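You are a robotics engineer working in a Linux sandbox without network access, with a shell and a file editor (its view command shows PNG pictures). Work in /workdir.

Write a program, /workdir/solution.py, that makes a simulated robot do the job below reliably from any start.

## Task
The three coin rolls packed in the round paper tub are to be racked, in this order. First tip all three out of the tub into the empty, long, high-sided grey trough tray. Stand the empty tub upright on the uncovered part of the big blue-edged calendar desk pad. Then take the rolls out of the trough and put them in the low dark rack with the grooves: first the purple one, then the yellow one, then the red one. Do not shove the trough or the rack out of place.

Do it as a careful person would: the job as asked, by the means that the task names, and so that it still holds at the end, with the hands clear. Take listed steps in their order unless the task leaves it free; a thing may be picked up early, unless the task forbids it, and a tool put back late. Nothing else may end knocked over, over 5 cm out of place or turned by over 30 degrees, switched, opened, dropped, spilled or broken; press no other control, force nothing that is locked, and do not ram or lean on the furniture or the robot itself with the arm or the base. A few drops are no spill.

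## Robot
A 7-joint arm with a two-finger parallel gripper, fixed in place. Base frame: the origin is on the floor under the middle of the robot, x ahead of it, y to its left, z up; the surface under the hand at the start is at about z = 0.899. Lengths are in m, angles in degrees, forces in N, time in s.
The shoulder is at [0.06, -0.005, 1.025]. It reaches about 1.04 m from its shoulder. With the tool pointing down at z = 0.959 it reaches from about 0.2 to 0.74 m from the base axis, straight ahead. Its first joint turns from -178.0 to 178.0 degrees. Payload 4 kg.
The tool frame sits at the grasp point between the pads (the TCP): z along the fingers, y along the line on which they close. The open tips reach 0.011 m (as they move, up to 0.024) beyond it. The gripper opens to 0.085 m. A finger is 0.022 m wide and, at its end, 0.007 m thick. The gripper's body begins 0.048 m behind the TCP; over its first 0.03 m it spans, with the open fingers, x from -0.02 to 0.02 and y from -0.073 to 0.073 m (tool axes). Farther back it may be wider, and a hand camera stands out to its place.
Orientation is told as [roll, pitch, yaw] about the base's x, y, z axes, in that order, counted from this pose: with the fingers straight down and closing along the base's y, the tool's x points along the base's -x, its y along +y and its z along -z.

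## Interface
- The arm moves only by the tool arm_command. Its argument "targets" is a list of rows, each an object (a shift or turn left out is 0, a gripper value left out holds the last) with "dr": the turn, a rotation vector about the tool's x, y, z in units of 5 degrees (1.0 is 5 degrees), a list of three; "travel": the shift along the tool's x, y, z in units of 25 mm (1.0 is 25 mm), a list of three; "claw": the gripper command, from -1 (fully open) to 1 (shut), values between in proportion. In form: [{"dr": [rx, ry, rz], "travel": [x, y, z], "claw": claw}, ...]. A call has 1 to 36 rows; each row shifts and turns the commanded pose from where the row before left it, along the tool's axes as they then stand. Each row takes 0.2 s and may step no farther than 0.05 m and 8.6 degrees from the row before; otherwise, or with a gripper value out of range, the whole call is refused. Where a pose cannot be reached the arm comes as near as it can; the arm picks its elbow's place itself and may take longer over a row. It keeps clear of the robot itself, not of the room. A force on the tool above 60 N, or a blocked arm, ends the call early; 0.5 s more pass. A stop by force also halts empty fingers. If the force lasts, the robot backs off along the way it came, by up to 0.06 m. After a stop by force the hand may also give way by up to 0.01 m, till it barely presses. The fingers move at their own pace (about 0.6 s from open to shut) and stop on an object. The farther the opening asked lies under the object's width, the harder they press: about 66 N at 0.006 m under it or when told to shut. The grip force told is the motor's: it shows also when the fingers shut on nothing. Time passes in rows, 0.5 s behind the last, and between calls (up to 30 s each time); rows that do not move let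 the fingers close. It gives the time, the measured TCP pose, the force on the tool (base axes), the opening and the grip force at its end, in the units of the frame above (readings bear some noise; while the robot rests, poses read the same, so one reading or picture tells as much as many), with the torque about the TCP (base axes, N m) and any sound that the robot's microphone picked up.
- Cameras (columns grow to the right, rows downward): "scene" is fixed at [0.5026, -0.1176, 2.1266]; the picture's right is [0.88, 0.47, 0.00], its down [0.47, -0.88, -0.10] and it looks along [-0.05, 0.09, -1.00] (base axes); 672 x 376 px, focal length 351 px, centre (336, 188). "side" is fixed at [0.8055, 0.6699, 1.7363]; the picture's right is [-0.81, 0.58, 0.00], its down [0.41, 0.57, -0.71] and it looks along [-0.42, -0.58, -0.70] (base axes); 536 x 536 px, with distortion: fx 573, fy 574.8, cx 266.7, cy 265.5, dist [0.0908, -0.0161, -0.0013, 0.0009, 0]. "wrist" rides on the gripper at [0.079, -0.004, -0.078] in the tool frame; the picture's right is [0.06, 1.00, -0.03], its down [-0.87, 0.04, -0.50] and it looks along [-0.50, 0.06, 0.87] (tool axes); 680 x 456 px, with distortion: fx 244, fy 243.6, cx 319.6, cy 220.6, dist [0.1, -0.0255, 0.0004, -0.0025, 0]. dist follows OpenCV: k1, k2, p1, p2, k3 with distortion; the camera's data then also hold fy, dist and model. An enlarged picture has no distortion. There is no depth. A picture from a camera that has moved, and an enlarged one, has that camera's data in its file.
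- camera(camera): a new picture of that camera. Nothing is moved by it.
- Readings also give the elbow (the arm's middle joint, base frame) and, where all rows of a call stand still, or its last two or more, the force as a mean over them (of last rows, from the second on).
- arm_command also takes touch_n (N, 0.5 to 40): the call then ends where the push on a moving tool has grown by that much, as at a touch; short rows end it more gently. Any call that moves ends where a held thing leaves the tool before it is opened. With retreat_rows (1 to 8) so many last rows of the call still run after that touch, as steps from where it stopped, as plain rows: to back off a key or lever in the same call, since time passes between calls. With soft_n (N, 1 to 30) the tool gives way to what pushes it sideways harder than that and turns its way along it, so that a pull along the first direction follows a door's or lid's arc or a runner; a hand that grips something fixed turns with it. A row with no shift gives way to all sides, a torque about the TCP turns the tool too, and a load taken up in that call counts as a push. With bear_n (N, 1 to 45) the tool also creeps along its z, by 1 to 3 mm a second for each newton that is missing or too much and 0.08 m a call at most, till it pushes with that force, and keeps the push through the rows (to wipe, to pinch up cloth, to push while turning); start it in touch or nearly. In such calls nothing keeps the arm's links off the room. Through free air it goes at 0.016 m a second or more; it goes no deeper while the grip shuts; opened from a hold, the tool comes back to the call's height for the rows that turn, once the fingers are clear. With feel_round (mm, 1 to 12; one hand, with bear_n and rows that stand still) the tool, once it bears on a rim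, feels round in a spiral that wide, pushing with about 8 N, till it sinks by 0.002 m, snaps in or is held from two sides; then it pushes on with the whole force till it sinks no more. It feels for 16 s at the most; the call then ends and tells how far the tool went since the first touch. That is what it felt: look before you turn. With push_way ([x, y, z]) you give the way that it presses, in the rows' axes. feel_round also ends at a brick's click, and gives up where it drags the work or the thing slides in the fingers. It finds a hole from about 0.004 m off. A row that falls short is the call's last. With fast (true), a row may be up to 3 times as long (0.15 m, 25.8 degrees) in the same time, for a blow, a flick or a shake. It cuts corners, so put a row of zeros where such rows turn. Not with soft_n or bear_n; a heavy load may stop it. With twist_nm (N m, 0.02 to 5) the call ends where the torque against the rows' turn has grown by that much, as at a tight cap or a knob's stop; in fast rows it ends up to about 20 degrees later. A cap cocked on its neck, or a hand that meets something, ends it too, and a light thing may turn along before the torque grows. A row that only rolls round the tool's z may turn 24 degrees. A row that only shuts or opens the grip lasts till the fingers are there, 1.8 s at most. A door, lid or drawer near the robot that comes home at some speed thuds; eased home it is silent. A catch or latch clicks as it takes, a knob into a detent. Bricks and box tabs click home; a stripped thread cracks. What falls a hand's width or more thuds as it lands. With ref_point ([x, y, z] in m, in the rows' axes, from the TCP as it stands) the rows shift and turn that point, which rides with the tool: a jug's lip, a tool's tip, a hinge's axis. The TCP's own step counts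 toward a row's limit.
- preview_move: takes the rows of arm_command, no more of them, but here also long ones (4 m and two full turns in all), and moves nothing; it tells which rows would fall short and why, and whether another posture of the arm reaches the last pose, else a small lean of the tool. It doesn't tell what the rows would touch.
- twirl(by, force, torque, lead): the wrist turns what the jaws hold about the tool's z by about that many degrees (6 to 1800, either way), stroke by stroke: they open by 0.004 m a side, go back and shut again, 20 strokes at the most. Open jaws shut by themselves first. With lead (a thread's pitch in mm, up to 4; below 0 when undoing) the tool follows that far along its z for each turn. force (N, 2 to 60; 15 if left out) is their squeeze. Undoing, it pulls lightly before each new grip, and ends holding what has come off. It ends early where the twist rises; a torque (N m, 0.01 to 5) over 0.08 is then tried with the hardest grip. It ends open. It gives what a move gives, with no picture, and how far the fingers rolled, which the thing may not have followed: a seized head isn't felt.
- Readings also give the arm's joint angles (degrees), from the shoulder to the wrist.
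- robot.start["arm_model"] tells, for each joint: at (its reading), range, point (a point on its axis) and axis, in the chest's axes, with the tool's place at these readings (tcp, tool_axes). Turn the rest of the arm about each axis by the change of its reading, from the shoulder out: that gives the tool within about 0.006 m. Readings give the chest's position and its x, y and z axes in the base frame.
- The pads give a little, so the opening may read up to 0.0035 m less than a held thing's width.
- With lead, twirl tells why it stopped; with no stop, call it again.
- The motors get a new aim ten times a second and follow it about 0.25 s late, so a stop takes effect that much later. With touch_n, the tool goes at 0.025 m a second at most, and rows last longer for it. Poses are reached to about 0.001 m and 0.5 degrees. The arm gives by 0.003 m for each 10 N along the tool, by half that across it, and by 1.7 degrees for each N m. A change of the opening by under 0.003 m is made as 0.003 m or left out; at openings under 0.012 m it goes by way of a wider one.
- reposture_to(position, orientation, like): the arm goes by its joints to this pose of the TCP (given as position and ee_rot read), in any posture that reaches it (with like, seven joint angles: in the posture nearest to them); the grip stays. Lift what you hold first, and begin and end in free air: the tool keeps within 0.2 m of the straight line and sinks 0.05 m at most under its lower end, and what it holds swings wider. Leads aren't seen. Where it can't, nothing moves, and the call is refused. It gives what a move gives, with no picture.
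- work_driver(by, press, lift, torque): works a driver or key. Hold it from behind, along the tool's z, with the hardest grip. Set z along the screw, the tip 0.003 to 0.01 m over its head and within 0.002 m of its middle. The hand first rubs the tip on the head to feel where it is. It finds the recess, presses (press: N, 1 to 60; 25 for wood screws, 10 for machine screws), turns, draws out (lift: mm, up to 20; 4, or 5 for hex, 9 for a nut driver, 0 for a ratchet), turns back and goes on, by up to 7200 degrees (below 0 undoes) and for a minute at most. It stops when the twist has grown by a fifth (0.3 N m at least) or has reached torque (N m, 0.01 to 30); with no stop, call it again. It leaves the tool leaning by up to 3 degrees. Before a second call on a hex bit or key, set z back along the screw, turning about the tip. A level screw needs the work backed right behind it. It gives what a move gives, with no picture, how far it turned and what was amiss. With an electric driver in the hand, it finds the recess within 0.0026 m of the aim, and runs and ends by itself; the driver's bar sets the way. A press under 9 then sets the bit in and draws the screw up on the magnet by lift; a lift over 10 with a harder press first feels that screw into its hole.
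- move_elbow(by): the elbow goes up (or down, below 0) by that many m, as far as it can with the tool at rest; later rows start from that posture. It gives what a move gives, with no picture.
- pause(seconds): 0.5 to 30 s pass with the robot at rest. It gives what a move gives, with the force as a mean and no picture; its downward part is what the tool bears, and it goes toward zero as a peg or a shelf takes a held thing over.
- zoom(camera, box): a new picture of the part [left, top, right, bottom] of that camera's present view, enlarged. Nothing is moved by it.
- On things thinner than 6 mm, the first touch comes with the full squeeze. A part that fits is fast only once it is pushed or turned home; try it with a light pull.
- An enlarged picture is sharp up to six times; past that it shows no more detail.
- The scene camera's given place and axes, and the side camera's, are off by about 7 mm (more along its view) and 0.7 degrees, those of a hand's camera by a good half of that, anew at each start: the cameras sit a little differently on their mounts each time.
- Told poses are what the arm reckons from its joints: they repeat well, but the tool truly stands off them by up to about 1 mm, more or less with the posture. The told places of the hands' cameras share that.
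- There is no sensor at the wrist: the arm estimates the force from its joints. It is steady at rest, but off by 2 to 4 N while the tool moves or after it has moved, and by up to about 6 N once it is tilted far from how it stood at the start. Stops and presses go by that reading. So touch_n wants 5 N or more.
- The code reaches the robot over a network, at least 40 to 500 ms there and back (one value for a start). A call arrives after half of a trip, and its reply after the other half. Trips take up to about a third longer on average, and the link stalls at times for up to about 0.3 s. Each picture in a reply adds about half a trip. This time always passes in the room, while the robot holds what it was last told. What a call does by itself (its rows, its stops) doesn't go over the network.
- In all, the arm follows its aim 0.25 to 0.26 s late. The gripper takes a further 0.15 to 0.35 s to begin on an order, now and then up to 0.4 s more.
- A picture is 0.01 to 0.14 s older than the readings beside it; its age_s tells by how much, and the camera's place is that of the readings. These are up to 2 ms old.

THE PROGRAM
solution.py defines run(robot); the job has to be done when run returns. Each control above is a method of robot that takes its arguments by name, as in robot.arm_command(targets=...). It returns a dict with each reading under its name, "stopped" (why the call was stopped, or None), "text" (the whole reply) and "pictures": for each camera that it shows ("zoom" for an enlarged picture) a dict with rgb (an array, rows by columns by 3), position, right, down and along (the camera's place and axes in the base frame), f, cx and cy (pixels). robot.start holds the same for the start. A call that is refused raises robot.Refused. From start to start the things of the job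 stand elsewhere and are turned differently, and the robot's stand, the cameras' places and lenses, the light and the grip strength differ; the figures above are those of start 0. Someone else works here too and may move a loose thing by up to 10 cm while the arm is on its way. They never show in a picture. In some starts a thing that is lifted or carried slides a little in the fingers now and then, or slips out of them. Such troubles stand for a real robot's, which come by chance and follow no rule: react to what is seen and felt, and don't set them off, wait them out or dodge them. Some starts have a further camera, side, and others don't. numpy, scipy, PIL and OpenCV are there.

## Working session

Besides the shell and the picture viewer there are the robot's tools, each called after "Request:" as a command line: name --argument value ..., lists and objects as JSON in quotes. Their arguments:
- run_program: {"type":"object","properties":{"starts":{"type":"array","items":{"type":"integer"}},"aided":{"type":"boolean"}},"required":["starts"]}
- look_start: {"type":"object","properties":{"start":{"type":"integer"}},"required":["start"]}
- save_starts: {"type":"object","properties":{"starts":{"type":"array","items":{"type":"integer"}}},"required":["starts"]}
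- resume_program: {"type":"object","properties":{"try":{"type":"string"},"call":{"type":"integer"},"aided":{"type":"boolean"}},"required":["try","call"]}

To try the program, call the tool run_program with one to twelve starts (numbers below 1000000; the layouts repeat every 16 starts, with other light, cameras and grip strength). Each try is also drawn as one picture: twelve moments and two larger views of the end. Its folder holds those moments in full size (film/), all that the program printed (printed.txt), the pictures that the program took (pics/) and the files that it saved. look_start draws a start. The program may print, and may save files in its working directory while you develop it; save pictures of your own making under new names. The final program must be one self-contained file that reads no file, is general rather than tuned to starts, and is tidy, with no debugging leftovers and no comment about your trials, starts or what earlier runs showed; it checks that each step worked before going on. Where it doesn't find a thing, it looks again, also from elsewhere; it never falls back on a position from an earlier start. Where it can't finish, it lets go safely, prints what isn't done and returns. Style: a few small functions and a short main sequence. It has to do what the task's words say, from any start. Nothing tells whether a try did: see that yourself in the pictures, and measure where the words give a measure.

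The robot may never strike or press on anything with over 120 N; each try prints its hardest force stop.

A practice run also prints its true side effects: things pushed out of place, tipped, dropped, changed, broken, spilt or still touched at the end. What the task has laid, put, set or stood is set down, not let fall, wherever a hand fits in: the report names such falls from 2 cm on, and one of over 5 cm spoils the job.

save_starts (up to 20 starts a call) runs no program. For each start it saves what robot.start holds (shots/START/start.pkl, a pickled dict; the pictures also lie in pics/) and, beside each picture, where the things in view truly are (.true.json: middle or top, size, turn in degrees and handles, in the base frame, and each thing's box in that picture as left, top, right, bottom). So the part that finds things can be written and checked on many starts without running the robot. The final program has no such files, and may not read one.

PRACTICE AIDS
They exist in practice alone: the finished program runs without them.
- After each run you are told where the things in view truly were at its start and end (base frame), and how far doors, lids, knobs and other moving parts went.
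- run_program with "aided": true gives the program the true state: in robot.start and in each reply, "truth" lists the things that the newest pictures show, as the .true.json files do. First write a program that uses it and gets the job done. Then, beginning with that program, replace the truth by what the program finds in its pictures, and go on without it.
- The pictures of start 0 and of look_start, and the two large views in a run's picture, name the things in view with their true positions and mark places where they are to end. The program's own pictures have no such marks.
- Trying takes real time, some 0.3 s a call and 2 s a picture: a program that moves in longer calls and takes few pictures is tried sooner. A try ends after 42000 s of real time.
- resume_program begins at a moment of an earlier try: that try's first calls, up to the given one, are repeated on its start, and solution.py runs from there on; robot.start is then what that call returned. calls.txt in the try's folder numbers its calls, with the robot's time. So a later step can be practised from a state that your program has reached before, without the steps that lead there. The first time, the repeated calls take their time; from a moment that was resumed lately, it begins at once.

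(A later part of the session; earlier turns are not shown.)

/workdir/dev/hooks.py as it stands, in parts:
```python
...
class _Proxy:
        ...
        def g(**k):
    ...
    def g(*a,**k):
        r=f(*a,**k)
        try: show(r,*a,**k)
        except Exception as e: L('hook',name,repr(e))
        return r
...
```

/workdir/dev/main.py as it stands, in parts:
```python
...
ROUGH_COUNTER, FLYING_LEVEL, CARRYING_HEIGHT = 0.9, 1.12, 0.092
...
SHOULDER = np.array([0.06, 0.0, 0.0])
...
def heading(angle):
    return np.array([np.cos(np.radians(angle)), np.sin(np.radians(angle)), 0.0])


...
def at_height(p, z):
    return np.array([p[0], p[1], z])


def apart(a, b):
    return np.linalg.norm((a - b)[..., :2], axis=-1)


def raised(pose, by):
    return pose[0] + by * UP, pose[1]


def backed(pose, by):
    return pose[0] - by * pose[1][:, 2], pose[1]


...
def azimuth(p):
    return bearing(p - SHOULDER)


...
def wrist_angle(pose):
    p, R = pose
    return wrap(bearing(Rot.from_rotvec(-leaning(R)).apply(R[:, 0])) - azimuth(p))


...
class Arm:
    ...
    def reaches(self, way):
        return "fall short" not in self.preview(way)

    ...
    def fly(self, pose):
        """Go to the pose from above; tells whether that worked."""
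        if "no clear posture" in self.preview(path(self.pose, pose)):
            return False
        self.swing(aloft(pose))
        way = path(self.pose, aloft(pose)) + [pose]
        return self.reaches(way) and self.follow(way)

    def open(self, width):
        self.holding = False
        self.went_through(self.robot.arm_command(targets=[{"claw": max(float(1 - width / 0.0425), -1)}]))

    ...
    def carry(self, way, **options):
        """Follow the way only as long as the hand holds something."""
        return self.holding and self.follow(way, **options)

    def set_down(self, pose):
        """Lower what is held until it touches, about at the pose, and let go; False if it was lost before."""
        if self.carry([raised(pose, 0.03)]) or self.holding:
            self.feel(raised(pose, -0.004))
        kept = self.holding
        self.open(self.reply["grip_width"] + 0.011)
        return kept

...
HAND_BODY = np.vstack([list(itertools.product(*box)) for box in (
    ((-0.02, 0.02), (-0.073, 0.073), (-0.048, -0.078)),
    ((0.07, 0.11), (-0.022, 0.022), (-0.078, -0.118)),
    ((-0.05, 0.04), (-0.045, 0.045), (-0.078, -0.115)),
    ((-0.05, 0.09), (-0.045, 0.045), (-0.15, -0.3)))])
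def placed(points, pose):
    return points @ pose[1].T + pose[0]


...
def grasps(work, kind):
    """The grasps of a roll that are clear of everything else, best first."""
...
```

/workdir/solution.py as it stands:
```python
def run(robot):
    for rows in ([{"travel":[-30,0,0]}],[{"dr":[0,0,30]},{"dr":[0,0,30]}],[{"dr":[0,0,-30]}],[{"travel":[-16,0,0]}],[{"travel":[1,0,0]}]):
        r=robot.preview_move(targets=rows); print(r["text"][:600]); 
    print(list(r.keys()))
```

```bash
cd /workdir; sed -n 420,1100p dev/main.py
```

```text
        return Roll(kind, np.array([x / 1000, y / 1000, rest + rise / 1000]), turn(heading(yaw - 90), pitch) @ heading(yaw))

    def misfit(numbers):
        _, centre, axis = roll_of(*numbers)
        side = heading(numbers[2] + 90)
        normals, gaps = np.cos(ring) * side + np.sin(ring) * np.cross(axis, side), []
        for (view, _), extent in zip(sightings, extents):
            front = kind.radius * normals[normals @ (view.origin - centre) > 0]
            ends = centre + np.vstack([front + axis * kind.length / 2, front - axis * kind.length / 2])
            gaps.append((extent - (view.flat(ends) @ directions).max(0)) * ((centre - view.origin) @ view.axes[:, 2]))
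        gaps = 1000 * np.concatenate(gaps)
        return np.r_[np.where(gaps < 0, 0.6, 1.0) * gaps, numbers[3:] / 4]

    view, patch = sightings[0]
    seen = view.on_plane(patch, rest + kind.radius / 2)
    level, fits = np.r_[1000 * seen.mean(0)[:2], bearing(long_axis(seen))], []
    foot = view.on_plane(patch, rest + kind.length / 2).mean(0)
    standing = np.r_[1000 * foot[:2], level[2], 1000 * (kind.length / 2 - kind.radius), 90]
    for numbers in (level, np.r_[level, 0, 0], standing):
        for scale in (3, 1):
            fit = least_squares(misfit, numbers, loss="cauchy", f_scale=scale)
            numbers = fit.x
        if roll_of(*numbers).centre[2] > rest - 0.003:
            fits.append((roll_of(*numbers), np.mean(np.abs(fit.fun) < 1.5)))
    return max(fits, key=lambda fit: fit[1] + 0.2 * (fit is fits[0]))


# ---------------------------------------------------------------- the workplace

class Workplace:
    """The arm, its cameras and what they have found."""

    def __init__(self, robot):
        self.robot, self.arm = robot, Arm(robot)
        self.counter, self.mount, self.places, self.rolls = ROUGH_COUNTER, np.zeros(6), {}, {}
        self.pinch = None
        self.first_view = View(robot.start["pictures"]["scene"], on_hand=False)
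        (p, R), wrist = self.arm.pose, robot.start["pictures"]["wrist"]
        self.camera = R.T @ (wrist["position"] - p)
        self.squint = np.degrees(np.arcsin(-R[:, 0] @ wrist["along"])) - 12

    def view(self, camera="wrist"):
        picture = self.robot.camera(camera=camera)["pictures"][camera]
        return View(picture, self.mount) if camera == "wrist" else View(picture, on_hand=False)

    def look(self, target, yaw, distance=0.22, slant=0):
        """A hand picture of target, from above or slanting along yaw, or as nearly so as can be."""
        self.arm.rise(self.counter + 0.11)
        outward = np.cross(heading(azimuth(target)), UP)
        for lean, side in itertools.product((0, 12, 24, 36), (0, 180)):
            frame = turn(outward, lean) @ turn(UP, yaw + side) @ turn([0, -1, 0], slant)
            R = frame @ DOWN @ turn([0, 1, 0], self.squint)
            if self.arm.fly((target + distance * frame[:, 2] - R @ self.camera, R)):
                return self.view()
        raise Trouble("the hand camera cannot get over the place to be looked at")

    def overviews(self):
        """Sets of views that cover the counter, each from somewhere else, with the area covered."""
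        area = np.array([0.45, 0.0, self.counter]), (0.4, 0.85)
        yield [self.view("scene")], *area
        yield [self.look(at_height(SHOULDER + 0.48 * heading(angle), self.counter), angle - 180, 0.34)
               for angle in (50, 15, -20, -55)], *area
        yield [self.view("scene")], *area

    def best_match(self, thing, views, *area):
        """The likeliest place in the views or in the first picture, where the arm hid other parts."""
        return max((search(thing, v, *area) for v in (views, [self.first_view])), key=lambda match: match[0])[1]

    def guesses(self, thing):
        """Likely places of a thing: where it last was, then the best matches in overviews."""
        if thing in self.places:
            yield self.places[thing]
        for views, centre, half in self.overviews():
            avoid = [self.best_match(RACK, views, centre, half).foot] if thing is TROUGH else []
            for _ in range(2):
                place = self.best_match(thing, views, centre, half, avoid)
                avoid.append(place.foot)
                yield place

    def spot(self, thing, view, near):
        """Note where a hand picture shows the thing, close to near; tells whether it does."""
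        score, place = search(thing, [view], at_height(near, self.counter), (0.12 + thing.length / 2,) * 2)
        doubt, spacing = {TUB: (0.018, 60), TROUGH: (0.012, 180), RACK: (GROOVE, 180)}[thing]
        shifts = [0] + [doubt * heading(place.yaw + angle) for angle in range(0, 360, spacing)]
        fits = [refine(thing, view, place._replace(foot=place.foot + shift)) for shift in shifts]
        place, share = max(fits, key=lambda fit: fit[1])
        if score + share < thing.least_match:
            return False
        self.places[thing] = place
        return True

    def locate(self, thing):
        """Find a thing from close above; gives the picture."""
        for attempt, guess in enumerate(self.guesses(thing)):
            distance = (0.19 if thing is TUB else 0.22) + 0.01 * attempt
            for _ in range(3):
                outward = azimuth(guess.foot)
                yaw = outward - 50 if thing is TUB else wrap(guess.yaw + 90, outward - 270, 180)
                view = self.look(at_height(guess.foot, self.counter + thing.height), yaw, distance)
                if not self.spot(thing, view, guess.foot):
                    break
                if apart(self.places[thing].foot, guess.foot) < 0.04:
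                    return view
                guess = self.places[thing]
        raise Trouble(f"the {thing.name} was not found")

    def still_there(self, thing):
        """Whether a hand picture from here shows the thing's edges where it was found."""
        view, place = self.view(), self.places[thing]
        least = 0.5 if thing is TUB else 0.25
        if thing is TROUGH:  # mostly hidden by the held tub, so no place nearby may fit better
            least = max(least, 0.9 * refine(thing, view, place)[1])
        return refine(thing, view, place, steps=[0.0007])[1] > least

    def pad_spots(self):
        """A bare spot of the desk pad from each overview that shows one."""
        for views, centre, half in self.overviews():
            spot = bare_pad_spot(views, centre + PAD * UP, half)
            if spot is not None:
                yield spot
        raise Trouble("the desk pad was not found")

    def survey(self):
        """Take the counter's height and the hand camera's mount from the desk pad's print."""
        looks = ((-215, 0.05, 0.2, -5), (-130, 0, 0.31, 12), (-45, -0.03, 0.25, 38))
        for spot in self.pad_spots():
            outward = azimuth(spot)
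            result = calibrate([self.look(spot + shift * heading(outward), outward + side, distance, slant).picture
                                for side, shift, distance, slant in looks], spot)
            if result:
                self.counter, self.mount = result[0] - PAD, result[1]
                return

    def holder(self, point):
        """The tray that a point lies over, or None."""
        for tray in (TROUGH, RACK):
            if tray in self.places and beyond(tray, self.places[tray], point) < 0:
                return tray
        return None

    def rest(self, kind, point):
        """The height of the middle of a roll that lies flat at point."""
        return self.counter + kind.radius + (FLOOR if self.holder(point) else 0)

    def sighting(self, kind, view, near, within):
        """The largest patch of a roll's colour that lies within some distance of near, or None."""
        for patch in patches(kind, view):
            if apart(view.on_plane(patch, near[2]).mean(0), near) < within:
                return view, patch
        return None

    def note_rolls(self, view, near):
        """Note the rolls that a picture shows in the same tray as near, or else close to it."""
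        tray, sightings = self.holder(near), {}
        for kind in KINDS:
            for patch in patches(kind, view):
                where = view.on_plane(patch, self.counter + 0.02).mean(0)
                if self.holder(where) is tray and (tray or apart(where, near) < 0.08):
                    roll, share = fit_roll(kind, [(view, patch)], self.rest(kind, where))
                    if share > (0.3 if tray else 0.75):
                        self.rolls[kind], sightings[kind] = roll, (view, patch)
                        break
        return sightings

    def roll_guesses(self, kind):
        """Where a roll last was, the two trays, then wherever its colour has newly appeared."""
        if kind in self.rolls:
            yield self.rolls[kind].centre
        yield self.places[TROUGH].foot
        yield self.places[RACK].foot
        for views, centre, half in self.overviews():
            (points, now), (_, before) = (top_view(v, centre + 0.02 * UP, half) for v in (views, [self.first_view]))
            old = blur(coloured(kind, *appearance(before)[1:]), 2 + 4 * views[0].on_hand) > 0.05
            for blob in blobs(coloured(kind, *appearance(now)[1:]) & ~old)[:3]:
                yield points[tuple(blob.T)].mean(0)

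    def find_roll(self, kind):
        """Look until a roll is seen; gives the sightings of it and its neighbours."""
        for guess in self.roll_guesses(kind):
            tray = self.holder(guess)
            view = self.locate(tray) if tray else self.look(guess, azimuth(guess) - 180)
            sightings = self.note_rolls(view, self.places[tray].foot if tray else guess)
            if kind in sightings:
                return sightings
        raise Trouble(f"the {kind.name} roll was not found")

    def besides(self, kind):
        return [roll for roll in self.rolls.values() if roll.kind is not kind]

    def is_racked(self, kind):
        roll, rack = self.rolls[kind], self.places[RACK]
        along, across, _ = local(roll.centre, rack)
        return (self.holder(roll.centre) is RACK and abs(roll.axis @ heading(rack.yaw)) < 0.2 and abs(across) < 0.035
                and abs(along % GROOVE - GROOVE / 2) < 0.011)

    def clearance(self, points, target, rolls=()):
        """How far points stay from the counter, trays and rolls, coming down beside target."""
        gaps = [points[:, 2] - self.counter - (FLOOR if self.holder(target) else 0)]
        for tray in {TROUGH, RACK} & set(self.places):
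            along, _, height = local(points, self.places[tray]).T
            out = beyond(tray, self.places[tray], points)
            gaps.append(np.maximum(-out - WALL if self.holder(target) is tray else out, height - tray.height))
            if tray is RACK and self.holder(target) is RACK:
                gaps.append(np.maximum(np.abs(wrap(along, -GROOVE / 2, GROOVE)) - WALL / 2, height - RIB))
        for kind, centre, axis in rolls:
            along = (points - centre) @ axis
            off = points - centre - np.outer(along, axis)
            off[:, 2] = np.maximum(off[:, 2], 0)
            gaps.append(np.maximum(np.abs(along) - kind.length / 2, np.linalg.norm(off, axis=1) - kind.radius))
        return np.min(gaps)


def beyond(tray, place, points):
    """How far points lie outside a tray's outline (negative inside)."""
    return (np.abs(local(points, place)[..., :2]) - [tray.length / 2, tray.width / 2]).max(-1)


# ---------------------------------------------------------------- the hand's shape

def fingertip(width):
    """How far the fingertips reach beyond the TCP at an opening."""
    return np.sqrt(0.0575 ** 2 - (width / 2 - 0.0057) ** 2) - 0.033


def fingers(width):
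    sections = [(0, 0.0075, 0.011)] + [(back, 0.0145, 0.011) for back in (0.007, 0.015, 0.023, 0.031, 0.039)]
    sections += [(0.043, 0.023, 0.0195), (0.05, 0.034, 0.0195)]
    return np.array([(x * half, side * (width / 2 + y * thick), fingertip(width) - back)
                     for back, thick, half in sections
                     for x in (-1, -0.5, 0, 0.5, 1) for y in (0, 0.5, 1) for side in (-1, 1)])


HAND_BODY = np.vstack([list(itertools.product(*box)) for box in (
    ((-0.02, 0.02), (-0.073, 0.073), (-0.048, -0.078)),
    ((0.07, 0.11), (-0.022, 0.022), (-0.078, -0.118)),
    ((-0.05, 0.04), (-0.045, 0.045), (-0.078, -0.115)),
    ((-0.05, 0.09), (-0.045, 0.045), (-0.15, -0.3)))])


def placed(points, pose):
    return points @ pose[1].T + pose[0]


# ---------------------------------------------------------------- the tub

def rim_pinch(slant):
    """The tool's pose that pinches the wall opposite the lip, in the rim's frame (x towards the lip)."""
    tangent = heading(90)
    up_wall = turn(tangent, -7) @ UP
    y = np.cross(tangent, up_wall)
    z = turn(y, slant) @ -up_wall
    x = np.cross(y, z)
    corner = 0.049 * heading(180) - 0.031 * up_wall + 0.001 * tangent
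    return corner + 0.011 * x - fingertip(0) * z, np.c_[x, y, z]


def holding(pinch, rim, rotation):
    """The tool's pose when the pinched tub has its rim's middle at rim, turned by rotation."""
    return rim + rotation @ pinch[0], rotation @ pinch[1]


def pouring_way(work, pinch, veer):
    """Poses that tip the tub over its lip, as low in the trough as is clear of the walls."""
    trough = work.places[TROUGH]
    direction = wrap(trough.yaw, -150, 90)
    lengthwise = abs(wrap(direction - trough.yaw, -90, 180)) < 45
    aim = trough.foot + 0.05 * heading(direction)
    run_ups = (0.07, 0.07, 0.095, 0.12) if lengthwise else (0.05, 0.05, 0.058, 0.065)
    shell = np.array([(0.056 - 0.2 * depth) * heading(a) - depth * UP
                      for a in range(0, 360, 10) for depth in np.linspace(0, TUB.height, 12)])
    way = []
    for tilt in (0, 20, 40, 60, 72, 82, 90, 97, 107, 115):
        rotation = turn(UP, direction + veer) @ turn([0, 1, 0], tilt)
        lip = aim - heading(direction + veer) * np.interp(tilt, (0, 85, 100, 115), run_ups)
        for height in np.arange(np.interp(tilt, (0, 30, 60, 82), (0.15, 0.125, 0.08, 0.03)), 0.2, 0.002):
            rim = lip + height * UP - TUB.width / 2 * rotation[:, 0]
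            pose = holding(pinch, rim, rotation)
            solid = np.vstack([placed(shell, (rim, rotation)), placed(np.vstack([fingers(0), HAND_BODY]), pose)])
            if work.clearance(solid, trough.foot) > 0.008:
                break
        way.append(pose)
    return way


def packing(work, view, foot):
    """The bearing of the rolls that lie in the tub, or None if it is empty."""
    inside, total = foot + 0.025 * UP, 0j
    for kind in KINDS:
        sighting = work.sighting(kind, view, inside, 0.04)
        if sighting:
            seen = view.on_plane(sighting[1], inside[2])
            total += np.sqrt(len(seen)) * np.exp(2j * np.radians(bearing(long_axis(seen))))
    return np.degrees(np.angle(total)) / 2 if total else None


def tub_plans(work, packed):
    """Ways to handle the tub, best first: the pinch, the pose that takes it, and the pour."""
    foot = work.places[TUB].foot
    facing = azimuth(foot) - 40 if packed is None else wrap(packed + 90, azimuth(foot) - 130, 180)
    for skew, slant, veer in itertools.product((0, 180, -25, 25, -60, 60), (33, 41, 24), (0, -10)):
        pinch = rim_pinch(slant)
        pose = holding(pinch, foot + TUB.height * UP, turn(UP, facing + skew))
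        if work.clearance(placed(np.vstack([fingers(0.019), HAND_BODY]), pose), foot) > 0.003:
            pour = [raised(pose, 0.08)] * 2 if packed is None else pouring_way(work, pinch, veer)
            yield pinch, pose, pour
            yield pinch, pose, pour[:-1]


def take_tub(work, packed):
    """Pinch the tub's wall in a way that lets it be tipped, and lift it; gives the pour, or None."""
    arm, foot = work.arm, work.places[TUB].foot
    arm.open(0.019)
    for pinch, pose, pour in tub_plans(work, packed):
        hover, lifted = (foot + TUB.height * UP - pose[1] @ [0.03, 0.02, 0.125], pose[1]), raised(pose, 0.08)
        if arm.fly(hover) and arm.reaches([pose, lifted] + path(lifted, pour[0]) + pour[1:]):
            work.pinch = pinch
            break
    else:
        raise Trouble("the tub cannot be handled where it stands")
    if work.still_there(TUB):
        arm.follow([(pose[0] + 0.05 * UP + 0.12 * at_height(pose[0] - foot, 0), pose[1])])
        if arm.feel(pose) < 0.01:
            arm.close()
        if arm.carry([lifted], step=0.015):
            return pour
        arm.open(0.018)
    return None


def held_tub(work):
    """The place of the upright tub in the hand."""
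    offset, rotation = work.pinch
    return Place(placed(-offset @ rotation, work.arm.pose) - TUB.height * UP, 0)


def tip_out(work, pour):
    """Tip the held tub, slowly where the rolls leave it, and right it; tells whether it is empty."""
    arm = work.arm
    if arm.carry(pour[1:6], angle=5):
        arm.carry(pour[6:], step=0.008, angle=1.5)
    return (arm.carry([raised(arm.pose, 0.04), raised(pour[3], 0.04), pour[0]])
            and packing(work, work.view(), held_tub(work).foot) is None)


def empty_tub(work):
    """Tip the rolls into the trough. If that is not possible at once, put the tub back and start anew."""
    arm, doubted = work.arm, None
    for _ in range(6):
        work.locate(TROUGH)
        packed = packing(work, work.locate(TUB), work.places[TUB].foot)
        if packed is None:
            return
        pour = take_tub(work, packed)
        if not pour:
            continue
        if arm.carry(path(arm.pose, pour[0]), step=0.025, angle=6):
            if not (work.still_there(TROUGH) or doubted and same_place(doubted, work.places[TROUGH])):
                doubted = work.places[TROUGH]
            elif tip_out(work, pour):
                return
        arm.put_back()
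        work.places[TUB] = held_tub(work)
    raise Trouble("the tub could not be emptied")


def stand_tub(work):
    """Act and look until the empty tub has been set down on the bare pad and is seen standing there."""
    arm, spot = work.arm, next(work.pad_spots())
    for _ in range(5):
        stood = False
        if arm.holding or take_tub(work, None):
            stand = holding(work.pinch, spot + TUB.height * UP, turn(UP, azimuth(spot) - 80))
            arm.carry(path(arm.pose, raised(stand, 0.06)))
            stood = arm.set_down(stand)
            work.places[TUB] = held_tub(work)
        if packing(work, work.locate(TUB), work.places[TUB].foot) is not None:
            empty_tub(work)
        elif stood and apart(work.places[TUB].foot, spot) < 0.03:
            return
    raise Trouble("the tub could not be stood on the pad")


# ---------------------------------------------------------------- the rolls

ROOMY = ((0.007, 0), (0.004, 0), (0.005, -0.002), (0.005, 0.002))
STYLES = (Style(True, True, (8, 16, 26), (0.003, 0.006), (0.006, 0.003), ROOMY),
          Style(False, True, (12,), (0.01,), (0.006, 0.003, 0.0015), ROOMY),
          Style(False, False, (12, 24, 34, 44), (0.012,), (0.002, -0.001), ((0.0015, 0),)))


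def both_ways(amounts):
    return [0] + [sign * amount for amount in amounts for sign in (-1, 1)]


def best_first(options):
    return [option for _, option in sorted(options, key=lambda pair: -pair[0])]


def frames(axis, endwise, leans):
    """Tool rotations that close on a roll's ends or sides, each with its lean about the roll."""
    down = axis * axis[2] - UP
    for sign, lean in itertools.product((1, -1), both_ways(leans)):
        z = turn(axis, lean) @ down / np.linalg.norm(down)
        y = sign * (axis if endwise else np.cross(axis, z))
        yield np.c_[np.cross(y, z), y, z], lean


def awkwardness(work, pose):
    """A cost for hanging the hand's body low over the counter or winding the wrist to its end."""
    low = work.counter + 0.1 - placed(HAND_BODY, pose)[:, 2].min()
    return 0.02 * max(low, 0) + 1e-4 * max(abs(wrist_angle(pose)) - 150, 0)


def grasps(work, kind):
    """The grasps of a roll that are clear of everything else, best first."""
    roll, others, options = work.rolls[kind], work.besides(kind), []
    for style in STYLES:
        if options and not style.firm:
            break
        width = kind.length if style.endwise else 2 * kind.radius
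        for play, slide in style.plays:
            hand = np.vstack([fingers(width + 2 * play), fingers(width), HAND_BODY])
            for (R, lean), shift, depth in itertools.product(
                    frames(roll.axis, style.endwise, style.leans), both_ways(style.shifts), style.depths):
                held = np.array([shift, 0, fingertip(width) - depth])
                pose = roll.centre - R @ held + slide * R[:, 1], R
                gap = work.clearance(placed(hand, pose), roll.centre, others)
                if gap > (0.0005 if style.firm else -0.007):
                    merit = (min(gap, 0.004 if style.firm else 0.001) + 0.3 * (play - abs(slide) + depth)
                             + 0.001 * style.endwise - 0.1 * abs(shift) - 3e-5 * abs(lean) - awkwardness(work, pose))
                    options.append((merit, Grasp(pose, width + 2 * play, width, style.endwise, held, style.firm)))
    return best_first(options)


def groove_poses(work, kind, grasp, racked):
    """Tool poses that lay the held roll in a free groove, best first."""
    rack, options = work.places[RACK], []
    hand = np.vstack([fingers(grasp.width), fingers(grasp.width + 0.01), HAND_BODY])
    for offset in GROOVE * (np.arange(8) - 3.5):
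        centre = rack.foot + offset * heading(rack.yaw) + (FLOOR + kind.radius) * UP
        if any(apart(roll.centre, centre) < 0.03 for roll in racked):
            continue
        need = np.clip(apart(centre, SHOULDER) - 0.62, 0, 1) * 250
        outward = heading(azimuth(centre))
        for R, lean in frames(heading(rack.yaw + 90), grasp.endwise, (12, 24, 36)):
            pose = centre - R @ grasp.held, R
            gap = work.clearance(placed(hand, pose), centre, racked)
            if gap > -0.006:
                merit = (min(gap, 0.003) - 0.3 * offset ** 2 - 0.01 * apart(centre, SHOULDER)
                         - 1e-4 * abs(np.degrees(np.arcsin(R[:, 2] @ outward)) - need) - 3e-5 * abs(lean)
                         - 1e-5 * abs(wrist_angle(pose) - wrist_angle(grasp.pose)) - awkwardness(work, pose))
                options.append((merit, pose))
    return best_first(options)


def carry_over_groove(work, kind, grasp):
    """Bring the held roll over the best groove within reach; gives the pose that lays it in."""
    arm = work.arm
    for goal in groove_poses(work, kind, grasp, work.besides(kind))[:40]:
        way = path(arm.pose, (at_height(goal[0], work.counter + CARRYING_HEIGHT), goal[1]))
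        if arm.reaches(way + [goal]):
            arm.carry(way, step=0.03)
            return goal
    raise Trouble("no groove is within reach")


def choose_grasp(work, kind, sightings):
    """Hover over a roll and fit the rolls again from there; gives the best grasp, or None."""
    first = next(iter(grasps(work, kind)), None)
    if not first:
        return None
    work.arm.open(first.opening if first.endwise else 0.07)
    if not work.arm.fly(raised(backed(first.pose, 0.06), 0.035)):
        return None
    view = work.view()
    for other, sighting in sightings.items():
        centre = work.rolls[other].centre
        second = work.sighting(other, view, centre, 0.03)
        roll, share = fit_roll(other, [sighting, second], work.rest(other, centre)) if second else (None, 0)
        if share > 0.5:
            work.rolls[other] = roll
        elif other is kind:
            return None
    return next((g for g in grasps(work, kind) if g.pose[1][:, 1] @ first.pose[1][:, 1] > 0.9), None)


def take_roll(arm, grasp):
    """Close the hand on a roll; tells whether it holds it as planned."""
    arm.open(grasp.opening)
    arm.follow([backed(grasp.pose, 0.06)])
    if arm.feel(grasp.pose) < 0.007:
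        arm.follow([grasp.pose])
        if abs(arm.close() - grasp.width) < 0.005:
            return True
    arm.open(grasp.opening)
    arm.follow([backed(arm.pose, 0.02)])
    return False


def lay_in_rack(work, kind, grasp):
    """Carry the held roll to a groove; tells whether it stayed in the hand until it was set down there."""
    arm, laid = work.arm, False
    if arm.carry([(at_height(arm.pose[0], work.counter + CARRYING_HEIGHT), arm.pose[1])], step=0.015):
        goal = carry_over_groove(work, kind, grasp)
        if arm.holding and not work.still_there(RACK):
            work.note_rolls(work.locate(RACK), work.places[RACK].foot)
            goal = carry_over_groove(work, kind, grasp)
        laid = arm.set_down(goal)
    else:
        arm.set_down(arm.taken_at)
    work.rolls[kind] = work.rolls[kind]._replace(centre=placed(grasp.held, arm.pose))
    arm.follow([backed(arm.pose, 0.02)])
    return laid


def lay_flat(work, roll):
    """Take a roll that stands on end by its top, and tilt it until it lies down towards the trough's middle."""
    arm, ahead = work.arm, heading(bearing(work.places[TROUGH].foot - roll.centre))
    edge = roll.centre + roll.kind.radius * ahead - (roll.kind.length / 2 - 0.002) * UP
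    top = roll.centre + (roll.kind.length / 2 + 0.011) * UP
    R = min((R for R, _ in frames(ahead, False, ())), key=lambda R: abs(wrist_angle((top, R))))
    tilts = [turn(np.cross(UP, ahead), angle) for angle in (15, 30, 45)]
    width = 2 * roll.kind.radius
    if arm.fly((top + 0.07 * UP, R)) and take_roll(arm, Grasp((top, R), width + 0.02, width, False, None, False)):
        arm.carry([(edge + tilt @ (top + 0.002 * UP - edge), tilt @ R) for tilt in tilts], angle=4)
        arm.open(width + 0.01)


def make_room(work, kind, sightings):
    """Shift a hemmed-in roll, or the last one in its way, towards the middle of the trough."""
    arm, roll, middle = work.arm, work.rolls[kind], work.places[TROUGH].foot
    ahead = heading(bearing(roll.axis) + 90)
    ahead *= np.sign(ahead @ (middle - roll.centre))
    for other in sorted(work.besides(kind), key=lambda other: other.centre @ ahead):
        if 0 < (other.centre - roll.centre) @ ahead < 0.045 and apart(other.centre, roll.centre) < 0.065:
            roll = other
    grasp = choose_grasp(work, roll.kind, sightings)
    if grasp and take_roll(arm, grasp):
        p, R = arm.pose
        shift = 0.022 * ahead + np.clip(roll.axis @ (middle - p), -0.025, 0.025) * at_height(roll.axis, 0)
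        arm.carry([(p + 0.005 * UP + share * shift, R) for share in (0.1, 1)], step=0.008)
        arm.feel((p + shift, R))
        arm.open(grasp.opening)
        arm.follow([backed(arm.pose, 0.02)])


def rack_roll(work, kind):
    """Look and act until the roll has been set down in a groove and is seen lying there."""
    hemmed_in = laid = False
    for _ in range(12):
        sightings = work.find_roll(kind)
        roll = work.rolls[kind]
        if abs(roll.axis[2]) > 0.9:
            lay_flat(work, roll)
        elif laid and work.is_racked(kind):
            return
        elif work.holder(roll.centre) is TROUGH and (hemmed_in or not any(g.firm for g in grasps(work, kind))):
            make_room(work, kind, sightings)
            hemmed_in = False
        else:
            grasp = choose_grasp(work, kind, sightings)
            hemmed_in = grasp and not take_roll(work.arm, grasp)
            if work.arm.holding:
                laid = lay_in_rack(work, kind, grasp)
    raise Trouble(f"the {kind.name} roll could not be racked")


def run(robot):
    work = Workplace(robot)
    try:
        work.survey()
        empty_tub(work)
        stand_tub(work)
        work.locate(RACK)
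        for kind in KINDS:
            rack_roll(work, kind)
        for kind in KINDS:
            if not work.is_racked(kind):
                rack_roll(work, kind)
    except (Trouble, robot.Refused) as trouble:
        print("Not done:", trouble)
        if work.arm.holding:
            work.arm.put_back()
    work.arm.rise(work.counter + 0.13)
```

```bash
cd /workdir; cat dev/hooks.py; cat dev/mk.sh; cat dev/sm.py; cat dev/p10.py
```

```text
# ================= development hooks (not part of the final program) =================
import pickle as _pk, time as _time, traceback as _tb
_log=open('log.txt','w'); _T={}; _S=[]; _clock=[0]
_N={'tub':'paper tub','trough':'narrow tray','rack':'coin roll tray','purple':'two euro coin roll','yellow':'one euro coin roll','red':'five cent coin roll'}
np.set_printoptions(precision=1,suppress=True,linewidth=200)
def L(*a): _log.write('%5.1f '%_clock[0]+' '.join(str(x) for x in a)+'\n'); _log.flush()
_print=print
def print(*a): L('PRINT',*a); _print(*a)
class _Proxy:
    def __init__(s,r): s._r=r; s.start=r.start; s.Refused=r.Refused; s.n=0; s.note(r.start,'start')
    def note(s,r,name):
        _clock[0]=r.get('clock',_clock[0]) if hasattr(r,'get') else _clock[0]
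        for t in r.get('truth') or []:
            o=_T.get(t['name'])
            if o and t['name'] in _N.values() and 'centre' in o and np.linalg.norm(np.array(o['centre'])-t['centre'])>0.004:
                L('    moved',[k for k in _N if _N[k]==t['name']][0],o['centre'],'->',t['centre'],'yaw',t['yaw'],'tilt',t['tilt']) if (t['name'] in ('narrow tray','coin roll tray') or name!='arm_command' or s.w>0.07 or 'left' in str(r.get('stopped'))) else None
            _T[t['name']]=t
        s.w=r.get('grip_width',getattr(s,'w',0))
    def __getattr__(s,name):
        f=getattr(s._r,name)
        def g(**k):
            s.n+=1
            try: r=f(**k)
            except s.Refused as e:
                L('  #%d refused'%s.n,name,str(e)[:80]); raise
            s.note(r,name)
            if name=='camera':
                _S.append(dict(n=s.n,cam=k['camera'],pic=r['pictures'][k['camera']],truth=dict(_T),clock=_clock[0]))
                L('  #%d picture %d'%(s.n,len(_S)-1),k['camera'])
            elif name=='preview_move':
                if 'fall short' in r['text']: L('  #%d preview'%s.n,r['text'][17:130])
            elif 'joint angles' in r:
                if 0.002<r['grip_width']<0.009 and 'paper tub' in _T:
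                    t=_T['paper tub']; R=Rot.from_euler('xyz',r['ee_rot'],degrees=True).as_matrix()@DOWN
                    L('    tub in hand',1000*R.T@(np.array(t['centre'])-r['position']),'tilt',t['tilt'],'foot',round(1000*(t['foot_top_z'][0]-_T['narrow tray']['foot_top_z'][0])))
                snd=[l for l in r['text'].split('\n') if 'sound' in l]
                L('  #%d'%s.n,name[:6],len(k.get('targets',[])),r['position'],'q',np.round(r['joint angles']).astype(int).tolist(),'w',r['grip_width'],'g',round(r['grasp_force']),'F',r['wrist_force'],('STOP '+r['stopped']) if r['stopped'] else '',*snd)
            return r
        return g
def _hook(name,show):
    f=globals()[name]
    def g(*a,**k):
        r=f(*a,**k)
        try: show(r,*a,**k)
        except Exception as e: L('hook',name,repr(e))
        return r
    globals()[name]=g
def _perr(thing,p):
    t=_T.get(_N[thing.name])
    if not t: return np.round(p.foot,3),round(p.yaw)
    return 'err',1000*(p.foot[:2]-t['centre'][:2]),round(wrap(p.yaw-t['yaw']-(90 if thing is TROUGH else 0),-90,180),1) if thing is not TUB else ''
def _rerr(r):
    t=_T.get(_N[r.kind.name])
    if not t: return np.round(r.centre,3),round(bearing(r.axis))
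    return 'err',1000*(r.centre-t['centre']),round(wrap(bearing(r.axis)-t['yaw'],-90,180),1),'pitch',round(np.degrees(np.arcsin(r.axis[2])))
_hook('search',lambda r,thing,*a,**k:L('E search',thing.name,'%.2f'%r[0],*_perr(thing,r[1])))
_shares=[]
_hook('refine',lambda r,*a,**k:_shares.append(r[1]))
_spot=Workplace.spot
def _sp(self,thing,*a):
    _shares.clear(); r=_spot(self,thing,*a)
    L('E refine',thing.name,'%.2f'%max(_shares),*_perr(thing,self.places[thing])) if r else L('NUDGED? not spotted',thing.name,max(_shares))
    return r
Workplace.spot=_sp
_hook('fit_roll',lambda r,kind,s,*a,**k:L('E roll',kind.name,len(s),'%.2f'%r[1],*_rerr(r[0])))
_hook('calibrate',lambda r,*a:L('E calib',r and (round(1000*(r[0]-PAD-_T['narrow tray']['foot_top_z'][0]),1) if _T else r[0],r[1]*[1e3,1e3,1e3,57,57,57])))
_hook('bare_pad_spot',lambda r,*a:L('E spot',r is not None and np.round(r,3).tolist(),_T.get('desk pad',{}).get('top')))
def _gshow(r,work,kind):
    roll=work.rolls[kind]; rolls=work.rolls.values()
    g=r[0] if r else None
    L('E grasps',roll.kind.name,len(r),g and ('end' if g.endwise else 'side' if g.firm else 'TIP','open %.0f'%(1000*(g.opening-g.width)),'held',1000*g.held,'lean %.0f'%np.degrees(np.arccos(min(1,-g.pose[1][2,2]))),'wrist %.0f'%polar(g.pose)[3]),
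      'in trough',[(o.kind.name[0],np.round(1000*local(o.centre,work.places[TROUGH])).astype(int).tolist(),round(wrap(bearing(o.axis)-work.places[TROUGH].yaw,0,180))) for o in rolls])
_hook('grasps',_gshow)
_hook('make_room',lambda r,work,kind,s:L('NUDGED',kind.name))
_still=Workplace.still_there
def _st(self,thing):
    r=_still(self,thing)
    if not r: L('NUDGED? not still there:',thing.name)
    return r
Workplace.still_there=_st
_hook('lay_flat',lambda r,work,roll:L('NUDGED flat',roll.kind.name))
_hook('packing',lambda r,*a:L('E packing',r))
_run=run
def run(robot):
    t0=_time.time()
    try: _run(_Proxy(robot))
    except Exception: L('CRASH',' | '.join(l.strip() for l in _tb.format_exc().split('\n') if 'solution.py' in l or 'Error' in l or 'Stop' in l))
    for k,n in _N.items():
        if n in _T: L('END',k,_T[n]['centre'],_T[n]['yaw'],_T[n]['tilt'])
    L('real',round(_time.time()-t0))
    _pk.dump(_S,open('shots.pkl','wb'))
cat /workdir/dev/main.py /workdir/dev/hooks.py > /workdir/solution.py
import sys,glob,re
for d in sorted(glob.glob(f'/workdir/runs/{sys.argv[1]}*')):
    print('==',d.split('/')[-1]); seen=set(); worst={}; ref=0; pv=0; qm=0; tilts=[]
    for l in open(d+'/log.txt'):
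        l=l.rstrip().replace('np.float64','').replace('array','')
        m=re.search(r'E (refine|search|roll) (\w+) (?:(\d) )?([\d.]+)(?: err \[([^\]]*)\])?',l)
        if m:
            e=max(abs(float(x)) for x in m[5].split()) if m[5] else 0
            if m[1]=='search': continue
            k=m[2] if m[1]=='refine' else 'roll'+m[3]; w=worst.setdefault(k,[0,9]); w[0]=max(w[0],e); w[1]=min(w[1],float(m[4]))
            if e>5 and k!='roll1' or e>8: print(l[:120])
            continue
        if 'E grasps' in l:
            if l in seen: continue
            seen.add(l)
            k=l.split()[3]
            if k in seen and 'None' not in l or k!='purple' and 'TIP' not in l and 'None' not in l: continue
            seen.add(k); print((l if k=='purple' or 'None' in l or 'TIP' in l else l.split('in trough')[0]).replace("'",'').replace('  ',' ')[:210]); continue
        if 'tub in hand' in l: tilts.append(re.search(r'tilt (\d+)',l)[1]); continue
        m=re.search(r' g (\d+) F',l); qm=max(qm,int(m[1])) if m else qm
        if 'refused' in l: ref+=1; continue
        if 'preview' in l: pv+=1; continue
        if 'STOP' in l and 'as much as was asked' in l: continue
        if re.search('STOP|NUDGED|moved|PRINT|CRASH|hook|sound',l): print(re.sub(r' q \[[^\]]*\]','',l)[:200])
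        if 'real' in l: print(l,'grip',qm,'tilts',*tilts,'refused',ref,'previews',pv,{k:(round(v[0],1),v[1]) for k,v in worst.items()})

# forced drops: DROPS = list of (function name, occurrence, nth carry call inside it, share of the way)
_where=[None,0]; _count={}
def _track(name):
    f=globals()[name]
    def g(*a,**k):
        old=list(_where); _count[name]=_count.get(name,0)+1; _where[:]=[name,0]
        try: return f(*a,**k)
        finally: _where[:]=old
    globals()[name]=g
for _n in ('take_tub','tip_out','empty_tub','stand_tub','carry_over_groove','lay_in_rack'): _track(_n)
_carry=Arm.carry
def _c(self,way,**o):
    _where[1]+=1
    for name,occ,nth,share in DROPS[0]:
        if self.holding and [name,nth]==_where and _count[name]==occ:
            rows=self.rows(way,o.get('step',.035),o.get('angle',7)); rows=rows[:max(1,round(share*len(rows)))]
            for i in range(0,len(rows),36): self.went_through(self.robot.arm_command(targets=rows[i:i+36]))
            L('NUDGED DROP',name,occ,nth,share)
            self.open(self.reply['grip_width']+.014); self.pose=self.measured()
            return False
    return _carry(self,way,**o)
Arm.carry=_c
DROPS=[None]
_run0=_run
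def _run(robot):
    x=_T['coin roll tray']['centre']
    DROPS[0]=min(PLAN,key=lambda p:abs(p[0][0]-x[0])+abs(p[0][1]-x[1]))[1]
    _run0(robot)
```

```bash
cd /workdir; sed -i 's/polar(g.pose)\[3\]/wrist_angle(g.pose)/' dev/hooks.py
python - <<'E'
import re
s=open('dev/main.py').read()
s=s.replace('''    """A cost for hanging the hand's body low over the counter or winding the wrist to its end."""
    low = work.counter + 0.1 - placed(HAND_BODY, pose)[:, 2].min()
    return 0.02 * max(low, 0) + 1e-4 * max(abs(wrist_angle(pose)) - 150, 0)
''','''    """A cost for hanging the hand's body low, stretching the arm far or winding the wrist to its end."""
    low = work.counter + 0.1 - placed(HAND_BODY, pose)[:, 2].min()
    far = apart(backed(pose, 0.23)[0], SHOULDER) - 0.62
    return 0.02 * max(low, 0) + 0.03 * max(far, 0) + 1e-4 * max(abs(wrist_angle(pose)) - 150, 0)
''')
s=s.replace('''        need = np.clip(apart(centre, SHOULDER) - 0.62, 0, 1) * 250
        outward = heading(azimuth(centre))
''','')
s=s.replace('''                merit = (min(gap, 0.003) - 0.3 * offset ** 2 - 0.01 * apart(centre, SHOULDER)
                         - 1e-4 * abs(np.degrees(np.arcsin(R[:, 2] @ outward)) - need) - 3e-5 * abs(lean)
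''','''                merit = (min(gap, 0.003) - 0.3 * offset ** 2 - 0.01 * apart(centre, SHOULDER) - 5e-5 * abs(lean)
''')
s=s.replace('''    first = next(iter(grasps(work, kind)), None)
    if not first:
        return None
    work.arm.open(first.opening if first.endwise else 0.07)
    if not work.arm.fly(raised(backed(first.pose, 0.06), 0.035)):
        return None
    view = work.view()
''','''    arm = work.arm
    first = next((g for g in grasps(work, kind)[:200]
                  if arm.fly(raised(backed(g.pose, 0.06), 0.035)) and arm.reaches([g.pose])), None)
    if not first:
        return None
    arm.open(first.opening if first.endwise else 0.07)
    view = work.view()
''')
s=s.replace('''    return next((g for g in grasps(work, kind) if g.pose[1][:, 1] @ first.pose[1][:, 1] > 0.9), None)
''','''    return next((g for g in grasps(work, kind)
                 if g.pose[1][:, 1] @ first.pose[1][:, 1] > 0.9 and arm.reaches([g.pose])), None)
''')
s=s.replace('''    arm, laid = work.arm, False
    if arm.carry([(at_height(arm.pose[0], work.counter + CARRYING_HEIGHT), arm.pose[1])], step=0.015):
''','''    arm, goal = work.arm, work.arm.taken_at
    if arm.carry([(at_height(arm.pose[0], work.counter + CARRYING_HEIGHT), arm.pose[1])], step=0.015):
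''')
s=s.replace('''        laid = arm.set_down(goal)
    else:
        arm.set_down(arm.taken_at)
''','''    laid = arm.set_down(goal)
''')
open('dev/main.py','w').write(s)
E
grep -n "def polar" -A22 dev/main_v6.py; sh dev/mk.sh
```

```text
80:def polar(pose):
81-    """Azimuth, radius, height, wrist angle and lean (a rotation vector) of a pose."""
82-    p, R = pose
83-    axis = np.cross(-UP, R[:, 2])
84-    lean = axis * np.arctan2(np.linalg.norm(axis), -R[2, 2]) / (np.linalg.norm(axis) + 1e-12)
85-    yaw = bearing((Rot.from_rotvec(-lean).as_matrix() @ R @ DOWN)[:, 0])
86-    azimuth = bearing(p - SHOULDER)
87-    return np.r_[azimuth, apart(p, SHOULDER), p[2], wrap(yaw - azimuth + 180), lean]
88-
89-
90-def arc(start, goal):
91-    """Poses that swing round the robot from start to goal without winding up the wrist."""
92-    a, b = polar(start), polar(goal)
93-    count = int(max(abs(b[0] - a[0]) / 15, abs(b[3] - a[3]) / 45)) + 1
94-    return [(at_height(SHOULDER + radius * heading(azimuth), z),
95-             Rot.from_rotvec(lean).as_matrix() @ turn(UP, azimuth + wrist - 180) @ DOWN)
96-            for azimuth, radius, z, wrist, *lean in np.linspace(a, b, count + 1)[1:]]
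97-
98-
99-# ---------------------------------------------------------------- the arm
100-
101-class Arm:
102-    """Moves the tool through poses in the base frame."""
```

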